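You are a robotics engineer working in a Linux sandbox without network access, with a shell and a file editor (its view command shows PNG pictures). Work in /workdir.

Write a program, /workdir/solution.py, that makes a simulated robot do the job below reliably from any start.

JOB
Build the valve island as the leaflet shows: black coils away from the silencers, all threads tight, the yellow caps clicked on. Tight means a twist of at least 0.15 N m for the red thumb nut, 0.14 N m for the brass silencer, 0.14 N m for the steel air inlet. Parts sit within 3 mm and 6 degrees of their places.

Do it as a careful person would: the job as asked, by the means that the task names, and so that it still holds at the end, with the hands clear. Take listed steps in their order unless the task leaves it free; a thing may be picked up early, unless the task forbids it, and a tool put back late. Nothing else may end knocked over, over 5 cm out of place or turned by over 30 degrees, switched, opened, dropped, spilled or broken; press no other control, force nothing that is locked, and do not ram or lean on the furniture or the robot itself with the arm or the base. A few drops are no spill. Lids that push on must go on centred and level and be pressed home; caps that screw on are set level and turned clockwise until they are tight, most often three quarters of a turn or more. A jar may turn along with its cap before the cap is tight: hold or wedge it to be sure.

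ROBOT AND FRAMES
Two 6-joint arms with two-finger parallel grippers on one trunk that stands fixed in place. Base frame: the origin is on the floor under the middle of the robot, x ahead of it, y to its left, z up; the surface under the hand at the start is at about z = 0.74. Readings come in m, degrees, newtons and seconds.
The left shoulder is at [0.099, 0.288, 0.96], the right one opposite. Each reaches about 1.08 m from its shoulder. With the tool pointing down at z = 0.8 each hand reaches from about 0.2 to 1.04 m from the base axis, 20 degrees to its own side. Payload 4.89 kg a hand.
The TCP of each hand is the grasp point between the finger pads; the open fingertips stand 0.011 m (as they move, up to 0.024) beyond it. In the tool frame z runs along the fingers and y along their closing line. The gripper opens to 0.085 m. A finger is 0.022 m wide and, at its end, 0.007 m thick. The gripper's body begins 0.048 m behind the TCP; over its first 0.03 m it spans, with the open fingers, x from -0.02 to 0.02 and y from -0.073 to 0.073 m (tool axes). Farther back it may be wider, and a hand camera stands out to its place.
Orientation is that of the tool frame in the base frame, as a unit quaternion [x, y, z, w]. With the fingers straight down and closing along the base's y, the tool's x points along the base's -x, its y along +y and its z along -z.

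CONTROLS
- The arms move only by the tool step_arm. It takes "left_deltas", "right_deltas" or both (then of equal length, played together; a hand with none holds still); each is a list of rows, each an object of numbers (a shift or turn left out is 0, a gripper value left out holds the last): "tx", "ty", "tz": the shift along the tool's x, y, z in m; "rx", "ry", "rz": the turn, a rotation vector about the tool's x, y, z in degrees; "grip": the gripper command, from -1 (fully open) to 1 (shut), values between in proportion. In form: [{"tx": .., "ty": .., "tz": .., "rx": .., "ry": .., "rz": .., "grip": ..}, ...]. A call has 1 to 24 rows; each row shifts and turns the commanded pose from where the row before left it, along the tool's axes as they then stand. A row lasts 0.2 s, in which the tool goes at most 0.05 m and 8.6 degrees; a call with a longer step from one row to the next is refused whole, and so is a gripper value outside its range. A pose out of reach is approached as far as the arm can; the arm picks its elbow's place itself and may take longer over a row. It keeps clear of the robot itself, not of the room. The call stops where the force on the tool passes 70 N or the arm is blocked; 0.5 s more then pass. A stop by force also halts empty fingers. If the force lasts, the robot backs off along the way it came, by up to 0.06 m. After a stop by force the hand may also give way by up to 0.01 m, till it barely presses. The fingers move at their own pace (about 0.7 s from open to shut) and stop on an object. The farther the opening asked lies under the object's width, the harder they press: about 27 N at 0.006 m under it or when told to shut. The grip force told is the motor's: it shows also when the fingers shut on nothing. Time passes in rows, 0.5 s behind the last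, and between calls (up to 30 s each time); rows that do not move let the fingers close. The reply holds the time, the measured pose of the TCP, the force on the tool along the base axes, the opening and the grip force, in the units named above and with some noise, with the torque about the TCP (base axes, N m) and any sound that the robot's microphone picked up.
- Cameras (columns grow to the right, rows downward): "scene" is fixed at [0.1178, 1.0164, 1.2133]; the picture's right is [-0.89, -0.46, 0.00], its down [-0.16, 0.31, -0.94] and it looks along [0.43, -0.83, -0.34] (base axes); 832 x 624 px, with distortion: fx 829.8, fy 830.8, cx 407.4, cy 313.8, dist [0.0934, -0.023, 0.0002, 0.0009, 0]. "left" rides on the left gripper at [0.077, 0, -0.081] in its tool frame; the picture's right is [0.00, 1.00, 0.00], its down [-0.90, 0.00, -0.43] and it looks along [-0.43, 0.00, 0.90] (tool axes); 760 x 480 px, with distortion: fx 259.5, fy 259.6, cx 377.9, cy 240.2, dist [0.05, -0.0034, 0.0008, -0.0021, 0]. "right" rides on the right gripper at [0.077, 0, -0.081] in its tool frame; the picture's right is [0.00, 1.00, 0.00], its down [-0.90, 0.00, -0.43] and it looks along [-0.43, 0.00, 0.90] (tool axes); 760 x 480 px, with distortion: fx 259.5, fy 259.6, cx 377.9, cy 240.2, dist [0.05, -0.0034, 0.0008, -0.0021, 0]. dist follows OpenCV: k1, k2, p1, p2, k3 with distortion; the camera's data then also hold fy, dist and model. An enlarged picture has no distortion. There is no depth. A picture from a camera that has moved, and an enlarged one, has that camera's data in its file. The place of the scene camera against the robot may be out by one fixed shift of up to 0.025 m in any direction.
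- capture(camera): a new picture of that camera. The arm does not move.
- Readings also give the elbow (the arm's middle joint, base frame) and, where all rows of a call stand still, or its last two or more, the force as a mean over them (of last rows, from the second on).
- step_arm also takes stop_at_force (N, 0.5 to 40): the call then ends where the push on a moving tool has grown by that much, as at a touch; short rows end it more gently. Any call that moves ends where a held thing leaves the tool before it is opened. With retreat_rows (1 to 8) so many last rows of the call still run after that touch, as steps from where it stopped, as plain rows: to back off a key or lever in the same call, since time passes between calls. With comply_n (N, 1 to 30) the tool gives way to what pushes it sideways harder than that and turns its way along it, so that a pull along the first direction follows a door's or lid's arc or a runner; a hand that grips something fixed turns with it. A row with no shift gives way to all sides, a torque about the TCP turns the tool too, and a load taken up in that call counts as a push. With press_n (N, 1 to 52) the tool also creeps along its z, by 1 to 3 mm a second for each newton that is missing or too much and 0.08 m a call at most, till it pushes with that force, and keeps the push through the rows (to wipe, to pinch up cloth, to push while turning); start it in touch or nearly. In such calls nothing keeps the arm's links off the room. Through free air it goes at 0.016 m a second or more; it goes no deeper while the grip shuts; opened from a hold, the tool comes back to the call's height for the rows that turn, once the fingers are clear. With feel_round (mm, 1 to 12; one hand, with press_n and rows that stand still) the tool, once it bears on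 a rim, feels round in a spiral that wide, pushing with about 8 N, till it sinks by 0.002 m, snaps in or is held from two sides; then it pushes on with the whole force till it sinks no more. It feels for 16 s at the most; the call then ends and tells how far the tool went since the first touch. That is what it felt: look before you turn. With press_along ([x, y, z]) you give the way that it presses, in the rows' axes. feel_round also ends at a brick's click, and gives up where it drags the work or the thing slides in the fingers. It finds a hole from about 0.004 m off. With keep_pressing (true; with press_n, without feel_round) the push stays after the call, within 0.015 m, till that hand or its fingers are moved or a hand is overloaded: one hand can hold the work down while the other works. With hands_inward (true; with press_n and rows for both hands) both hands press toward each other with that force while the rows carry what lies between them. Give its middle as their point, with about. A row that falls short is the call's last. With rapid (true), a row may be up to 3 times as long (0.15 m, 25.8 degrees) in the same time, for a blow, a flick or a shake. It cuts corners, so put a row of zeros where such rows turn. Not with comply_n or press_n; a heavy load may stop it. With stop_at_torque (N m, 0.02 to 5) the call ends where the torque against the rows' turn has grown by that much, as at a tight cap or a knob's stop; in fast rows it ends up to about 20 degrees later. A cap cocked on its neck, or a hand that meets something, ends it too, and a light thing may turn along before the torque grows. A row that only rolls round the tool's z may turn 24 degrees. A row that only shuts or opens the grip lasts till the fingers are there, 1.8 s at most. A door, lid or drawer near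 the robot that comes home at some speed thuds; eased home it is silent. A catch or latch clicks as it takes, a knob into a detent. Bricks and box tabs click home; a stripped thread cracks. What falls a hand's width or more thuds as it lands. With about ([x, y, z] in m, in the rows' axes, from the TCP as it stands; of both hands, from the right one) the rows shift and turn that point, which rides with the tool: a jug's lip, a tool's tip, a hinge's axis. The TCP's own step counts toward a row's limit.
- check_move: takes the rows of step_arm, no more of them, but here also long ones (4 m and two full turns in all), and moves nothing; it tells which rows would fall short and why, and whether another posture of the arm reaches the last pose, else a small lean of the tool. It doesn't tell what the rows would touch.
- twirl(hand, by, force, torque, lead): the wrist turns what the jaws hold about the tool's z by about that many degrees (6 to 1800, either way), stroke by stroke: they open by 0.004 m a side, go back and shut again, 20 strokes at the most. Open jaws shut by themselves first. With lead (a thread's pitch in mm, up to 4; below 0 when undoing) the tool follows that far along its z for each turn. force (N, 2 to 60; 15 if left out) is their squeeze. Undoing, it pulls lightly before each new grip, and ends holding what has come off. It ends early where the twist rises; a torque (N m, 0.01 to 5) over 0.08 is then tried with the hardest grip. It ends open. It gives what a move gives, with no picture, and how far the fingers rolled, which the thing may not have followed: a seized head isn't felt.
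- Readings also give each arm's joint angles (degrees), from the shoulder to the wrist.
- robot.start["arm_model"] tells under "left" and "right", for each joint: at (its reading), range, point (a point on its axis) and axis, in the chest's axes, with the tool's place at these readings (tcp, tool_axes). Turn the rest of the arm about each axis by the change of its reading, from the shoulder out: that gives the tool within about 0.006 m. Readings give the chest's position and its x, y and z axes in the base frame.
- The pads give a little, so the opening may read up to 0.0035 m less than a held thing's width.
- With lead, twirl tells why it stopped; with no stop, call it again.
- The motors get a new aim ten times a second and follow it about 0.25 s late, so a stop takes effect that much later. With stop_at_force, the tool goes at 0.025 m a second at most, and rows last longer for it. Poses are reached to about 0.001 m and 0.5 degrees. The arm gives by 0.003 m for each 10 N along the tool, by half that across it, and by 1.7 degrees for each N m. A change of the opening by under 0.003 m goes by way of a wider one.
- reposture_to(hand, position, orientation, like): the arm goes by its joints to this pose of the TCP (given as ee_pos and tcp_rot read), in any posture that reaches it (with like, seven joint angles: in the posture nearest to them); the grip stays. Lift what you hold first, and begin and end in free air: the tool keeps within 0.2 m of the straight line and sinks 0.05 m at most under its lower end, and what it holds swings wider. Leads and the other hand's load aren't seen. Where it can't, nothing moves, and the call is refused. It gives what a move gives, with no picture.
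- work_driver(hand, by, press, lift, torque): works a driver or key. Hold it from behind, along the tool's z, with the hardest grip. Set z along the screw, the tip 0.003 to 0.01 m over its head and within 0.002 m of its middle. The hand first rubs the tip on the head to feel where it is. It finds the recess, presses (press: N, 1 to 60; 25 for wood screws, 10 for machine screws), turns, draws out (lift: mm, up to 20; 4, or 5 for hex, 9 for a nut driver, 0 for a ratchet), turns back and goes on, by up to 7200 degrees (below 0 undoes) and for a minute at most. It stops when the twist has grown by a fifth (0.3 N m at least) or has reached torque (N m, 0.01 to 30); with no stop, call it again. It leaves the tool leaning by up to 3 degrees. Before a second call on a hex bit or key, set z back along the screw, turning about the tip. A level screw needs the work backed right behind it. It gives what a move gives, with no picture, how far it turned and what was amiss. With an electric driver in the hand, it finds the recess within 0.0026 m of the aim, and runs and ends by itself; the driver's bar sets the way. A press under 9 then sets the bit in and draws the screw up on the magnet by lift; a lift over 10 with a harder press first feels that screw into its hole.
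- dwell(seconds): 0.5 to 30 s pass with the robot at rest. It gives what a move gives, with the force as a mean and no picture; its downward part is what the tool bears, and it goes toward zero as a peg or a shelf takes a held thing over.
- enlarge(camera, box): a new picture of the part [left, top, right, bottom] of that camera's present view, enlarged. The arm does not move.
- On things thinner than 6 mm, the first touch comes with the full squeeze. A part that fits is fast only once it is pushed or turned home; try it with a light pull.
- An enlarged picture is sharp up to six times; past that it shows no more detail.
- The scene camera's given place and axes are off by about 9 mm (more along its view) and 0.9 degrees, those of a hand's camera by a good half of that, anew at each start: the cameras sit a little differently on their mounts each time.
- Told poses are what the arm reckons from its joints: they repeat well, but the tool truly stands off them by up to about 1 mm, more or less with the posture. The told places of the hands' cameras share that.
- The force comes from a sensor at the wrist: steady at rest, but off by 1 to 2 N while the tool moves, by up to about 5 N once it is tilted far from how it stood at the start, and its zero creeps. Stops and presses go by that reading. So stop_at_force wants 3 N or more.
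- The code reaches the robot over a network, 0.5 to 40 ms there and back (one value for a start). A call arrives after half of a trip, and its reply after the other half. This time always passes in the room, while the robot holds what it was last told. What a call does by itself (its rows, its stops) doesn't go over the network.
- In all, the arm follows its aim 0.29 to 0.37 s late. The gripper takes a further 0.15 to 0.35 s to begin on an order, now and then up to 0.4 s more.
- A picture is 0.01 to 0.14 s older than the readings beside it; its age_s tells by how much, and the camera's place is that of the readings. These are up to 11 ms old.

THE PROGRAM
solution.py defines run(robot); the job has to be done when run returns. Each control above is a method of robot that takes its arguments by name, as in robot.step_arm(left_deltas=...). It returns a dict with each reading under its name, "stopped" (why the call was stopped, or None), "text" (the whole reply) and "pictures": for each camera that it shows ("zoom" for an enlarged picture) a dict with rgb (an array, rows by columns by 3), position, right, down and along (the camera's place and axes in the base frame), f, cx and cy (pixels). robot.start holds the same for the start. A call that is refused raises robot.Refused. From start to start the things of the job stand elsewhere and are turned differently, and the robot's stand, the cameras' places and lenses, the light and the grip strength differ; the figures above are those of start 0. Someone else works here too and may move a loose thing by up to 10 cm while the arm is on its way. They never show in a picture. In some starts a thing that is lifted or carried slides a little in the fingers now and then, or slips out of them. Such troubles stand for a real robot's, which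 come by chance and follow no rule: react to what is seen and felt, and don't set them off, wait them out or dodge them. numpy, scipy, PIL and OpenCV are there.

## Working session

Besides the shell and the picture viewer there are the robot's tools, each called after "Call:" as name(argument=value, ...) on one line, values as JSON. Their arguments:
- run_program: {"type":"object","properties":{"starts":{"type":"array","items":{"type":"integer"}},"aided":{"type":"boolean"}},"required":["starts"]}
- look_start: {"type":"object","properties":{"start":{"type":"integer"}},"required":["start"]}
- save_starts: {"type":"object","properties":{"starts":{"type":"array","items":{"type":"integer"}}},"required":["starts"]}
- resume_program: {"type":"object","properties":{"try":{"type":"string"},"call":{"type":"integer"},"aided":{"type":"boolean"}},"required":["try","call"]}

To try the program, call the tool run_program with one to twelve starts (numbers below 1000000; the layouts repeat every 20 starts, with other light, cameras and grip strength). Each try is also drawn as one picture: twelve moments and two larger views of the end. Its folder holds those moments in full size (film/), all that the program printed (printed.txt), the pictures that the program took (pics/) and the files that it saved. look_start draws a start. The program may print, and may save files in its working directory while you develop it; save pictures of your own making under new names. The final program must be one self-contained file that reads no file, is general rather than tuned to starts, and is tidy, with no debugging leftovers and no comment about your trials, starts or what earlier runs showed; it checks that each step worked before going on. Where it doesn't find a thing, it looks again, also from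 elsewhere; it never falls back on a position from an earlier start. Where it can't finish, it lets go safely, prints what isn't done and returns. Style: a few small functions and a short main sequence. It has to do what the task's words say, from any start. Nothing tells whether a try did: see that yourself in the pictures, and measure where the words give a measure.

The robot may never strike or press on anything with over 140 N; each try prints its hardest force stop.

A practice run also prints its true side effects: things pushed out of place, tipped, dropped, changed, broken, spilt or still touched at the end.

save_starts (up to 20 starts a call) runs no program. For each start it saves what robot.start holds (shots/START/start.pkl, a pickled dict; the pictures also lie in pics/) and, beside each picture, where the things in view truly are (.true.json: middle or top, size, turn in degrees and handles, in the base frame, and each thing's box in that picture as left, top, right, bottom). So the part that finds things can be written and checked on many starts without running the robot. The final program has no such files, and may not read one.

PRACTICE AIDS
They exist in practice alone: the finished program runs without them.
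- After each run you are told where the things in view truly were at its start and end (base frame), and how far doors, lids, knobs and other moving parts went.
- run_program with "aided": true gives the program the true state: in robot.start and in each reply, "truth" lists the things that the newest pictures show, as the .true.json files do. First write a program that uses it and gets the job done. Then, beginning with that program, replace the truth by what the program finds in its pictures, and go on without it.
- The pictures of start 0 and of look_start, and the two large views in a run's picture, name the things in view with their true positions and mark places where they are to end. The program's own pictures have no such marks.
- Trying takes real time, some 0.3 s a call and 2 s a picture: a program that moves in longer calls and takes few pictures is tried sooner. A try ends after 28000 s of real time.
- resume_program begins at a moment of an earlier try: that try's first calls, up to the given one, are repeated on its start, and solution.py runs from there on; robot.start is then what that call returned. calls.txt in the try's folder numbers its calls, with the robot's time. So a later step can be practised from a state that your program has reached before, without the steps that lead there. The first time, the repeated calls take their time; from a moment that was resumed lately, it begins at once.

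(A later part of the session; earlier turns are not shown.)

Call:
run_program(starts=[26,31,27,28,29,30,32,33])

```text
start 26: the program ran to its end; ended at 1633 s after 644 calls; force stops 0; side effects: none; picture: runs/022_start26/film.png
truly, at the start (base frame, m): valve manifold middle [0.73, -0.058, 0.785], turned -93.0 degrees; green gasket middle [0.715, 0.32, 0.759], turned -90.0 degrees; blue vacuum valve middle [0.947, 0.195, 0.759], turned 4.0 degrees; green gasket middle [0.715, 0.27, 0.759], turned -90.0 degrees; red blow-off valve middle [0.613, 0.375, 0.759], turned 2.0 degrees; green gasket middle [0.715, 0.22, 0.759], turned -90.0 degrees; grey blanking block middle [0.788, 0.443, 0.755], turned -140.0 degrees; green gasket middle [0.715, 0.17, 0.759], turned -90.0 degrees; blue vacuum valve middle [0.895, 0.274, 0.765], turned -113.0 degrees; green gasket middle [0.715, 0.12, 0.759], turned -90.0 degrees; red blow-off valve middle [0.855, 0.081, 0.765], turned 155.0 degrees; teal clamp bar middle [0.79, -0.432, 0.754], turned 0.0 degrees; yellow signal cap middle [0.677, -0.383, 0.76], turned -86.0 degrees; yellow signal cap middle [0.743, -0.485, 0.752], turned 72.0 degrees; yellow signal cap middle [0.643, -0.315, 0.752], turned -124.0 degrees; yellow signal cap middle [0.661, -0.213, 0.752], turned 0.0 degrees
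truly, at the end (base frame, m): valve manifold middle [0.728, -0.059, 0.785], turned -93.0 degrees; green gasket middle [0.758, 0.012, 0.77], turned -93.0 degrees; blue vacuum valve middle [0.752, -0.097, 0.792], turned -93.0 degrees; green gasket middle [0.75, -0.132, 0.77], turned -93.0 degrees; red blow-off valve middle [0.756, -0.024, 0.792], turned -93.0 degrees; green gasket middle [0.756, -0.025, 0.77], turned -93.0 degrees; grey blanking block middle [0.754, -0.06, 0.788], turned 87.0 degrees; green gasket middle [0.752, -0.096, 0.77], turned -93.0 degrees; blue vacuum valve middle [0.758, 0.012, 0.792], turned -93.0 degrees; green gasket middle [0.754, -0.06, 0.77], turned -93.0 degrees; red blow-off valve middle [0.75, -0.133, 0.792], turned -93.0 degrees; teal clamp bar middle [0.742, -0.06, 0.809], turned 87.0 degrees; yellow signal cap middle [0.782, 0.01, 0.816], turned -45.0 degrees; yellow signal cap middle [0.78, -0.025, 0.816], turned -170.0 degrees; yellow signal cap middle [0.776, -0.098, 0.816], turned -110.0 degrees; yellow signal cap middle [0.774, -0.134, 0.816], turned -10.0 degrees

start 31: the program ran to its end; ended at 1927 s after 781 calls; force stops 1, the hardest at 70 N; side effects: none; picture: runs/022_start31/film.png
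truly, at the start (base frame, m): valve manifold middle [0.725, 0.023, 0.785], turned -15.0 degrees; green gasket middle [0.715, 0.37, 0.759], turned -90.0 degrees; blue vacuum valve middle [0.817, 0.284, 0.767], turned -107.0 degrees; green gasket middle [0.715, 0.32, 0.759], turned -90.0 degrees; red blow-off valve middle [0.946, 0.37, 0.759], turned -91.0 degrees; green gasket middle [0.715, 0.27, 0.759], turned -90.0 degrees; grey blanking block middle [0.735, 0.434, 0.75], turned -123.0 degrees; green gasket middle [0.715, 0.22, 0.759], turned -90.0 degrees; blue vacuum valve middle [0.88, 0.175, 0.767], turned 61.0 degrees; green gasket middle [0.715, 0.17, 0.759], turned -90.0 degrees; red blow-off valve middle [0.945, 0.293, 0.759], turned 136.0 degrees; teal clamp bar middle [0.791, -0.415, 0.746], turned -1.0 degrees; yellow signal cap middle [0.668, -0.315, 0.76], turned -66.0 degrees; yellow signal cap middle [0.802, -0.34, 0.76], turned -59.0 degrees; yellow signal cap middle [0.779, -0.265, 0.76], turned -140.0 degrees; yellow signal cap middle [0.748, -0.37, 0.76], turned 119.0 degrees
truly, at the end (base frame, m): valve manifold middle [0.724, 0.023, 0.785], turned -15.0 degrees; green gasket middle [0.732, 0.048, 0.77], turned 165.0 degrees; blue vacuum valve middle [0.766, 0.038, 0.792], turned -15.0 degrees; green gasket middle [0.766, 0.039, 0.77], turned 164.0 degrees; red blow-off valve middle [0.697, 0.058, 0.792], turned -16.0 degrees; green gasket middle [0.696, 0.058, 0.77], turned 164.0 degrees; grey blanking block middle [0.732, 0.048, 0.788], turned -15.0 degrees; green gasket middle [0.801, 0.029, 0.77], turned -15.0 degrees; blue vacuum valve middle [0.662, 0.066, 0.792], turned -15.0 degrees; green gasket middle [0.662, 0.066, 0.77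], turned -15.0 degrees; red blow-off valve middle [0.801, 0.029, 0.792], turned -16.0 degrees; teal clamp bar middle [0.728, 0.036, 0.809], turned -15.0 degrees; yellow signal cap middle [0.668, 0.089, 0.816], turned -40.0 degrees; yellow signal cap middle [0.807, 0.052, 0.816], turned 21.0 degrees; yellow signal cap middle [0.773, 0.061, 0.816], turned -107.0 degrees; yellow signal cap middle [0.703, 0.081, 0.816], turned 149.0 degrees
Setback: the blanking block sits badly in the jaws.
Setback: the jaws missed the clamp bar.
Setback: the clamp bar is not where it seemed to be.

start 27: the program ran to its end; ended at 1821 s after 762 calls; force stops 0; side effects: none; picture: runs/022_start27/film.png
truly, at the start (base frame, m): valve manifold middle [0.603, 0.024, 0.785], turned -88.0 degrees; green gasket middle [0.565, 0.42, 0.759], turned -90.0 degrees; blue vacuum valve middle [0.769, 0.474, 0.759], turned -19.0 degrees; green gasket middle [0.565, 0.37, 0.759], turned -90.0 degrees; red blow-off valve middle [0.37, 0.229, 0.759], turned 87.0 degrees; green gasket middle [0.565, 0.32, 0.759], turned -90.0 degrees; grey blanking block middle [0.713, 0.255, 0.763], turned -60.0 degrees; green gasket middle [0.565, 0.27, 0.759], turned -90.0 degrees; blue vacuum valve middle [0.756, 0.379, 0.759], turned 162.0 degrees; green gasket middle [0.565, 0.22, 0.759], turned -90.0 degrees; red blow-off valve middle [0.732, -0.076, 0.759], turned 51.0 degrees; teal clamp bar middle [0.64, -0.332, 0.754], turned 0.0 degrees; yellow signal cap middle [0.479, 0.099, 0.752], turned 96.0 degrees; yellow signal cap middle [0.703, -0.383, 0.752], turned 138.0 degrees; yellow signal cap middle [0.611, -0.389, 0.752], turned 68.0 degrees; yellow signal cap middle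 [0.55, -0.441, 0.752], turned 28.0 degrees
truly, at the end (base frame, m): valve manifold middle [0.6, 0.026, 0.785], turned -89.0 degrees; green gasket middle [0.628, -0.045, 0.77], turned -89.0 degrees; blue vacuum valve middle [0.625, 0.099, 0.792], turned -89.0 degrees; green gasket middle [0.628, -0.01, 0.77], turned -89.0 degrees; red blow-off valve middle [0.625, 0.062, 0.792], turned -88.0 degrees; green gasket middle [0.626, 0.026, 0.77], turned -89.0 degrees; grey blanking block middle [0.626, 0.026, 0.788], turned -89.0 degrees; green gasket middle [0.625, 0.062, 0.77], turned -89.0 degrees; blue vacuum valve middle [0.627, -0.01, 0.792], turned -88.0 degrees; green gasket middle [0.625, 0.099, 0.77], turned -88.0 degrees; red blow-off valve middle [0.628, -0.046, 0.792], turned -88.0 degrees; teal clamp bar middle [0.614, 0.026, 0.809], turned 91.0 degrees; yellow signal cap middle [0.649, 0.099, 0.816], turned 94.0 degrees; yellow signal cap middle [0.652, -0.045, 0.816], turned -101.0 degrees; yellow signal cap middle [0.649, 0.063, 0.816], turned 122.0 degrees; yellow signal cap middle [0.651, -0.009, 0.816], turned 123.0 degrees
Setback: the silencer slipped out of the right hand.
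Setback: the blue valve slipped out of the left hand.
Setback: the signal cap slipped out of the right hand.

start 28: the program ran to its end; ended at 1669 s after 689 calls; force stops 0; side effects: none; picture: runs/022_start28/film.png
truly, at the start (base frame, m): valve manifold middle [0.689, -0.018, 0.785], turned -85.0 degrees; green gasket middle [0.665, 0.37, 0.759], turned -90.0 degrees; blue vacuum valve middle [0.684, 0.482, 0.759], turned 116.0 degrees; green gasket middle [0.665, 0.32, 0.759], turned -90.0 degrees; red blow-off valve middle [0.881, 0.161, 0.759], turned -177.0 degrees; green gasket middle [0.665, 0.27, 0.759], turned -90.0 degrees; grey blanking block middle [0.893, 0.352, 0.755], turned -57.0 degrees; green gasket middle [0.665, 0.22, 0.759], turned -90.0 degrees; blue vacuum valve middle [0.884, 0.426, 0.759], turned 107.0 degrees; green gasket middle [0.665, 0.17, 0.759], turned -90.0 degrees; red blow-off valve middle [0.749, 0.333, 0.767], turned -46.0 degrees; teal clamp bar middle [0.707, -0.415, 0.752], turned -12.0 degrees; yellow signal cap middle [0.669, -0.252, 0.76], turned 157.0 degrees; yellow signal cap middle [0.84, -0.051, 0.752], turned -5.0 degrees; yellow signal cap middle [0.553, -0.255, 0.752], turned -93.0 degrees; yellow signal cap middle [0.591, -0.262, 0.752], turned 94.0 degrees
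truly, at the end (base frame, m): valve manifold middle [0.686, -0.018, 0.785], turned -85.0 degrees; green gasket middle [0.709, 0.019, 0.77], turned -85.0 degrees; blue vacuum valve middle [0.716, -0.052, 0.792], turned -85.0 degrees; green gasket middle [0.719, -0.088, 0.77], turned -85.0 degrees; red blow-off valve middle [0.709, 0.019, 0.792], turned -85.0 degrees; green gasket middle [0.712, -0.016, 0.77], turned -85.0 degrees; grey blanking block middle [0.713, -0.016, 0.788], turned -85.0 degrees; green gasket middle [0.707, 0.055, 0.77], turned -84.0 degrees; blue vacuum valve middle [0.706, 0.056, 0.792], turned -85.0 degrees; green gasket middle [0.716, -0.052, 0.77], turned -85.0 degrees; red blow-off valve middle [0.719, -0.088, 0.792], turned -85.0 degrees; teal clamp bar middle [0.701, -0.018, 0.809], turned 95.0 degrees; yellow signal cap middle [0.739, -0.05, 0.816], turned -133.0 degrees; yellow signal cap middle [0.73, 0.058, 0.816], turned 2.0 degrees; yellow signal cap middle [0.733, 0.022, 0.816], turned -48.0 degrees; yellow signal cap middle [0.743, -0.086, 0.816], turned 142.0 degrees
Setback: the jaws missed the air inlet.

start 29: the program ran to its end; ended at 1812 s after 733 calls; force stops 0; side effects: none; picture: runs/022_start29/film.png
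truly, at the start (base frame, m): valve manifold middle [0.599, 0.123, 0.785], turned -28.0 degrees; green gasket middle [0.615, 0.52, 0.759], turned -90.0 degrees; blue vacuum valve middle [0.484, 0.521, 0.759], turned 147.0 degrees; green gasket middle [0.615, 0.47, 0.759], turned -90.0 degrees; red blow-off valve middle [0.708, 0.555, 0.765], turned -60.0 degrees; green gasket middle [0.615, 0.42, 0.759], turned -90.0 degrees; grey blanking block middle [0.818, 0.576, 0.755], turned 27.0 degrees; green gasket middle [0.615, 0.37, 0.759], turned -90.0 degrees; blue vacuum valve middle [0.845, 0.437, 0.759], turned -166.0 degrees; green gasket middle [0.615, 0.32, 0.759], turned -90.0 degrees; red blow-off valve middle [0.739, 0.413, 0.767], turned -92.0 degrees; teal clamp bar middle [0.825, -0.238, 0.754], turned 145.0 degrees; yellow signal cap middle [0.812, 0.133, 0.752], turned 112.0 degrees; yellow signal cap middle [0.592, -0.177, 0.76], turned 75.0 degrees; yellow signal cap middle [0.715, -0.363, 0.752], turned 111.0 degrees; yellow signal cap middle [0.649, -0.165, 0.76], turned 108.0 degrees
truly, at the end (base frame, m): valve manifold middle [0.599, 0.123, 0.785], turned -28.0 degrees; green gasket middle [0.675, 0.112, 0.77], turned -28.0 degrees; blue vacuum valve middle [0.643, 0.129, 0.792], turned -28.0 degrees; green gasket middle [0.643, 0.129, 0.77], turned -29.0 degrees; red blow-off valve middle [0.675, 0.112, 0.792], turned -28.0 degrees; green gasket middle [0.58, 0.163, 0.77], turned -29.0 degrees; grey blanking block middle [0.611, 0.145, 0.788], turned -28.0 degrees; green gasket middle [0.612, 0.146, 0.77], turned -28.0 degrees; blue vacuum valve middle [0.548, 0.18, 0.792], turned -28.0 degrees; green gasket middle [0.548, 0.18, 0.77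], turned -28.0 degrees; red blow-off valve middle [0.58, 0.163, 0.792], turned -28.0 degrees; teal clamp bar middle [0.606, 0.135, 0.809], turned 152.0 degrees; yellow signal cap middle [0.686, 0.133, 0.816], turned 106.0 degrees; yellow signal cap middle [0.559, 0.201, 0.816], turned 115.0 degrees; yellow signal cap middle [0.654, 0.15, 0.816], turned 157.0 degrees; yellow signal cap middle [0.591, 0.184, 0.816], turned 113.0 degrees
Setback: the jaws missed the silencer.
Setback: the gasket slipped out of the left hand.

start 30: the program ran to its end; ended at 2879 s after 1639 calls; force stops 0; side effects: none; picture: runs/022_start30/film.png
truly, at the start (base frame, m): valve manifold middle [0.681, 0.142, 0.785], turned -92.0 degrees; green gasket middle [0.667, 0.512, 0.759], turned -89.0 degrees; blue vacuum valve middle [0.8, 0.383, 0.767], turned -169.0 degrees; green gasket middle [0.668, 0.462, 0.759], turned -89.0 degrees; red blow-off valve middle [0.858, 0.577, 0.759], turned -169.0 degrees; green gasket middle [0.668, 0.412, 0.759], turned -89.0 degrees; grey blanking block middle [0.858, 0.468, 0.76], turned -113.0 degrees; green gasket middle [0.669, 0.362, 0.759], turned -89.0 degrees; blue vacuum valve middle [0.474, 0.34, 0.759], turned -57.0 degrees; green gasket middle [0.67, 0.312, 0.759], turned -89.0 degrees; red blow-off valve middle [0.638, 0.579, 0.759], turned 81.0 degrees; teal clamp bar middle [0.822, -0.222, 0.754], turned -176.0 degrees; yellow signal cap middle [0.862, 0.088, 0.752], turned -3.0 degrees; yellow signal cap middle [0.851, -0.125, 0.76], turned -161.0 degrees; yellow signal cap middle [0.547, -0.028, 0.752], turned -167.0 degrees; yellow signal cap middle [0.676, -0.196, 0.76], turned 78.0 degrees
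truly, at the end (base frame, m): valve manifold middle [0.682, 0.138, 0.785], turned -92.0 degrees; green gasket middle [0.705, 0.065, 0.77], turned 88.0 degrees; blue vacuum valve middle [0.711, 0.209, 0.792], turned -92.0 degrees; green gasket middle [0.707, 0.101, 0.77], turned -92.0 degrees; red blow-off valve middle [0.709, 0.173, 0.792], turned -92.0 degrees; green gasket middle [0.708, 0.137, 0.77], turned 88.0 degrees; grey blanking block middle [0.707, 0.136, 0.788], turned 88.0 degrees; green gasket middle [0.711, 0.209, 0.77], turned -92.0 degrees; blue vacuum valve middle [0.705, 0.101, 0.792], turned -93.0 degrees; green gasket middle [0.709, 0.173, 0.77], turned -91.0 degrees; red blow-off valve middle [0.539, 0.059, 0.759], turned -63.0 degrees; teal clamp bar middle [0.822, -0.222, 0.754], turned -176.0 degrees; yellow signal cap middle [0.862, 0.088, 0.752], turned -3.0 degrees; yellow signal cap middle [0.851, -0.125, 0.76], turned -161.0 degrees; yellow signal cap middle [0.547, -0.028, 0.752], turned -167.0 degrees; yellow signal cap middle [0.676, -0.196, 0.76], turned 78.0 degrees
Setback: the silencer does not come tight.
Setback: the silencer does not come tight.
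Setback: the silencer does not come tight.
Setback: the silencer slipped out of the right hand.
Setback: the gasket slipped out of the left hand.
Setback: the gasket does not go on.
Setback: the gasket does not go on.
Setback: the gasket does not go on.
Setback: the gasket does not go on.
Setback: the gasket slipped out of the left hand.
Setback: the gasket does not go on.
Setback: the gasket slipped out of the left hand.
Setback: the gasket does not go on.
Setback: the gasket does not go on.
Setback: the gasket does not go on.
Setback: the gasket does not go on.
Setback: the blanking block does not go on.
Setback: the red valve does not go on.
Setback: the red valve does not go on.
Setback: the red valve does not go on.
Setback: the red valve does not go on.
Setback: the red valve does not go on.
Setback: the red valve does not go on.
Setback: the red valve does not go on.
Setback: the red valve does not go on.
Setback: the red valve slipped out of the left hand.
Setback: the red valve does not go on.
Not done: put on a red valve.
Not done: put on a clamp bar.
Not done: put on a thumb nut.
Not done: run a thumb nut down.
Not done: put on a thumb nut.
Not done: run a thumb nut down.
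Not done: tighten the thumb nuts.
Not done: put on a signal cap.
Not done: put on a signal cap.
Not done: put on a signal cap.
Not done: put on a signal cap.

start 32: the program ran to its end; ended at 1750 s after 685 calls; force stops 0; side effects: none; picture: runs/022_start32/film.png
truly, at the start (base frame, m): valve manifold middle [0.645, 0.035, 0.785], turned -90.0 degrees; green gasket middle [0.615, 0.42, 0.759], turned -90.0 degrees; blue vacuum valve middle [0.472, 0.181, 0.759], turned 167.0 degrees; green gasket middle [0.615, 0.37, 0.759], turned -90.0 degrees; red blow-off valve middle [0.715, 0.315, 0.767], turned -54.0 degrees; green gasket middle [0.615, 0.32, 0.759], turned -90.0 degrees; grey blanking block middle [0.81, 0.437, 0.75], turned 18.0 degrees; green gasket middle [0.615, 0.27, 0.759], turned -90.0 degrees; blue vacuum valve middle [0.651, 0.54, 0.759], turned -6.0 degrees; green gasket middle [0.615, 0.22, 0.759], turned -90.0 degrees; red blow-off valve middle [0.5, 0.252, 0.759], turned -104.0 degrees; teal clamp bar middle [0.576, -0.26, 0.754], turned -91.0 degrees; yellow signal cap middle [0.808, -0.317, 0.76], turned 53.0 degrees; yellow signal cap middle [0.72, -0.158, 0.76], turned 8.0 degrees; yellow signal cap middle [0.811, -0.095, 0.752], turned -44.0 degrees; yellow signal cap middle [0.796, -0.011, 0.752], turned 121.0 degrees
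truly, at the end (base frame, m): valve manifold middle [0.643, 0.035, 0.785], turned -90.0 degrees; green gasket middle [0.67, -0.036, 0.77], turned -90.0 degrees; blue vacuum valve middle [0.668, 0.0, 0.792], turned -89.0 degrees; green gasket middle [0.669, 0.107, 0.77], turned -89.0 degrees; red blow-off valve middle [0.669, -0.036, 0.792], turned -90.0 degrees; green gasket middle [0.669, 0.0, 0.77], turned -90.0 degrees; grey blanking block middle [0.669, 0.035, 0.788], turned 90.0 degrees; green gasket middle [0.669, 0.072, 0.77], turned -90.0 degrees; blue vacuum valve middle [0.669, 0.107, 0.792], turned -90.0 degrees; green gasket middle [0.669, 0.036, 0.77], turned -90.0 degrees; red blow-off valve middle [0.668, 0.072, 0.792], turned -90.0 degrees; teal clamp bar middle [0.657, 0.035, 0.809], turned -90.0 degrees; yellow signal cap middle [0.693, -0.036, 0.816], turned 98.0 degrees; yellow signal cap middle [0.692, 0.072, 0.816], turned 37.0 degrees; yellow signal cap middle [0.692, 0.0, 0.816], turned -81.0 degrees; yellow signal cap middle [0.693, 0.107, 0.816], turned 135.0 degrees
Setback: the jaws missed the red valve.

start 33: the program ran to its end; ended at 1734 s after 693 calls; force stops 0; side effects: none; picture: runs/022_start33/film.png
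truly, at the start (base frame, m): valve manifold middle [0.654, 0.045, 0.785], turned -4.0 degrees; green gasket middle [0.715, 0.37, 0.759], turned -90.0 degrees; blue vacuum valve middle [0.537, 0.197, 0.759], turned -41.0 degrees; green gasket middle [0.715, 0.32, 0.759], turned -90.0 degrees; red blow-off valve middle [0.829, 0.186, 0.767], turned -141.0 degrees; green gasket middle [0.715, 0.27, 0.759], turned -90.0 degrees; grey blanking block middle [0.532, 0.406, 0.755], turned -139.0 degrees; green gasket middle [0.715, 0.22, 0.759], turned -90.0 degrees; blue vacuum valve middle [0.924, 0.422, 0.759], turned 17.0 degrees; green gasket middle [0.715, 0.17, 0.759], turned -90.0 degrees; red blow-off valve middle [0.829, 0.071, 0.759], turned -23.0 degrees; teal clamp bar middle [0.716, -0.405, 0.754], turned 106.0 degrees; yellow signal cap middle [0.908, 0.004, 0.752], turned 118.0 degrees; yellow signal cap middle [0.596, -0.108, 0.752], turned -52.0 degrees; yellow signal cap middle [0.71, -0.166, 0.752], turned 73.0 degrees; yellow signal cap middle [0.644, -0.206, 0.752], turned -130.0 degrees
truly, at the end (base frame, m): valve manifold middle [0.652, 0.045, 0.785], turned -4.0 degrees; green gasket middle [0.726, 0.066, 0.77], turned -4.0 degrees; blue vacuum valve middle [0.583, 0.076, 0.792], turned -5.0 degrees; green gasket middle [0.655, 0.071, 0.77], turned 176.0 degrees; red blow-off valve middle [0.726, 0.066, 0.792], turned -4.0 degrees; green gasket middle [0.69, 0.069, 0.77], turned 176.0 degrees; grey blanking block middle [0.655, 0.071, 0.788], turned 176.0 degrees; green gasket middle [0.618, 0.074, 0.77], turned -4.0 degrees; blue vacuum valve middle [0.69, 0.069, 0.792], turned -4.0 degrees; green gasket middle [0.583, 0.077, 0.77],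 turned -4.0 degrees; red blow-off valve middle [0.618, 0.073, 0.792], turned -5.0 degrees; teal clamp bar middle [0.653, 0.059, 0.809], turned 176.0 degrees; yellow signal cap middle [0.728, 0.09, 0.816], turned -27.0 degrees; yellow signal cap middle [0.585, 0.1, 0.816], turned -33.0 degrees; yellow signal cap middle [0.62, 0.097, 0.816], turned 93.0 degrees; yellow signal cap middle [0.692, 0.093, 0.816], turned -110.0 degrees
Setback: the jaws missed the silencer.
```

```bash
cd /workdir
head -60 runs/022_start30/notes.txt | cut -c1-140
```

```text
== cp60 t=108 cpu=43 v26 step 0 silencer
take left v27 [833.61 147.79 756.82] t1 s0.80 w24/38 slant 0 
aim v28 load 0.73 [-0.1   0.03 -0.66] pitch 0.9 island 0.71 [ 1.49 -0.8 ] 0.09
left [0.09 0.05 6.26] False
confirm 0.73 0.87 [0.4  0.86 4.5 ]
== cp82 t=167 cpu=45 v30 screw silencer -0.07
height 0.71 0.84 [ 0.22 -0.01  6.49]
    87 twirl 720 0.7991 : 720.0 strokes: 6
height 0.71 0.82 [ 0.04 -0.03  3.37]
    90 twirl 720 0.7972 : 362.0 strokes: 5 stopped: TIGHT
height 0.65 0.78 [ 0.11 -0.05  2.12]
    93 twirl 720 0.7975 : 20.0 strokes: 2 stopped: TIGHT
height 0.64 0.78 [ 0.11 -0.05  2.21]
    96 twirl 720 0.7975 : 20.0 strokes: 2 stopped: TIGHT
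height 0.69 0.77 [ 0.12 -0.05  2.22]
    99 twirl 720 0.7976 : 20.0 strokes: 2 stopped: TIGHT
height 0.66 0.77 [ 0.17 -0.07  2.26]
    102 twirl 720 0.7977 : 20.0 strokes: 2 stopped: TIGHT
height 0.68 0.76 [ 0.16 -0.07  2.25]
    105 twirl 720 0.7976 : 8.0 strokes: 2 stopped: TIGHT
height 0.68 0.78 [ 0.13 -0.06  2.22]
    108 twirl 720 0.7977 : 20.0 strokes: 2 stopped: TIGHT
!! Setback: the silencer does not come tight.
refind 0.77 [-1.26 -0.24 -0.04] 0.08803735575189364
== cp112 t=361 cpu=48 v39 screw silencer -0.07
height 0.71 0.84 [ 0.17 -0.02  2.07]
    118 twirl 720 0.7973 : 21.0 strokes: 2 stopped: TIGHT
height 0.67 0.75 [ 0.14 -0.06  2.18]
    121 twirl 720 0.7974 : 20.0 strokes: 2 stopped: TIGHT
height 0.7 0.78 [ 0.13 -0.06  2.16]
    124 twirl 720 0.7975 : 20.0 strokes: 2 stopped: TIGHT
height 0.7 0.76 [ 0.11 -0.05  2.13]
    127 twirl 720 0.7975 : 20.0 strokes: 2 stopped: TIGHT
height 0.66 0.76 [ 0.12 -0.06  2.17]
    130 twirl 720 0.7976 : 20.0 strokes: 2 stopped: TIGHT
height 0.69 0.77 [ 0.13 -0.06  2.19]
    133 twirl 720 0.7976 : 20.0 strokes: 2 stopped: TIGHT
height 0.65 0.76 [ 0.12 -0.06  2.18]
    136 twirl 720 0.7975 : 20.0 strokes: 2 stopped: TIGHT
height 0.66 0.78 [ 0.1  -0.05  2.12]
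    139 twirl 720 0.7974 : 20.0 strokes: 2 stopped: TIGHT
!! Setback: the silencer does not come tight.
refind 0.77 [-1.2   0.12 -0.  ] 0.1273938463378954
== cp143 t=496 cpu=50 v48 screw silencer -0.07
height 0.73 0.83 [ 0.23 -0.01  2.01]
    149 twirl 720 0.7968 : 20.0 strokes: 2 stopped: TIGHT
height 0.67 0.77 [ 0.15 -0.06  2.09]
    152 twirl 720 0.7972 : 20.0 strokes: 2 stopped: TIGHT
height 0.67 0.76 [ 0.12 -0.05  2.15]
    155 twirl 720 0.7973 : 20.0 strokes: 2 stopped: TIGHT
height 0.68 0.79 [ 0.14 -0.06  2.17]
    158 twirl 720 0.7974 : 20.0 strokes: 2 stopped: TIGHT
height 0.68 0.79 [ 0.14 -0.07  2.19]
    161 twirl 720 0.7975 : 20.0 strokes: 2 stopped: TIGHT
height 0.69 0.76 [ 0.17 -0.08  2.2 ]
    164 twirl 720 0.7976 : 20.0 strokes: 2 stopped: TIGHT
height 0.67 0.78 [ 0.11 -0.05  2.16]
    167 twirl 720 0.7975 : 20.0 strokes: 2 stopped: TIGHT
height 0.67 0.76 [ 0.1  -0.05  2.14]
    170 twirl 720 0.7975 : 20.0 strokes: 2 stopped: TIGHT
```

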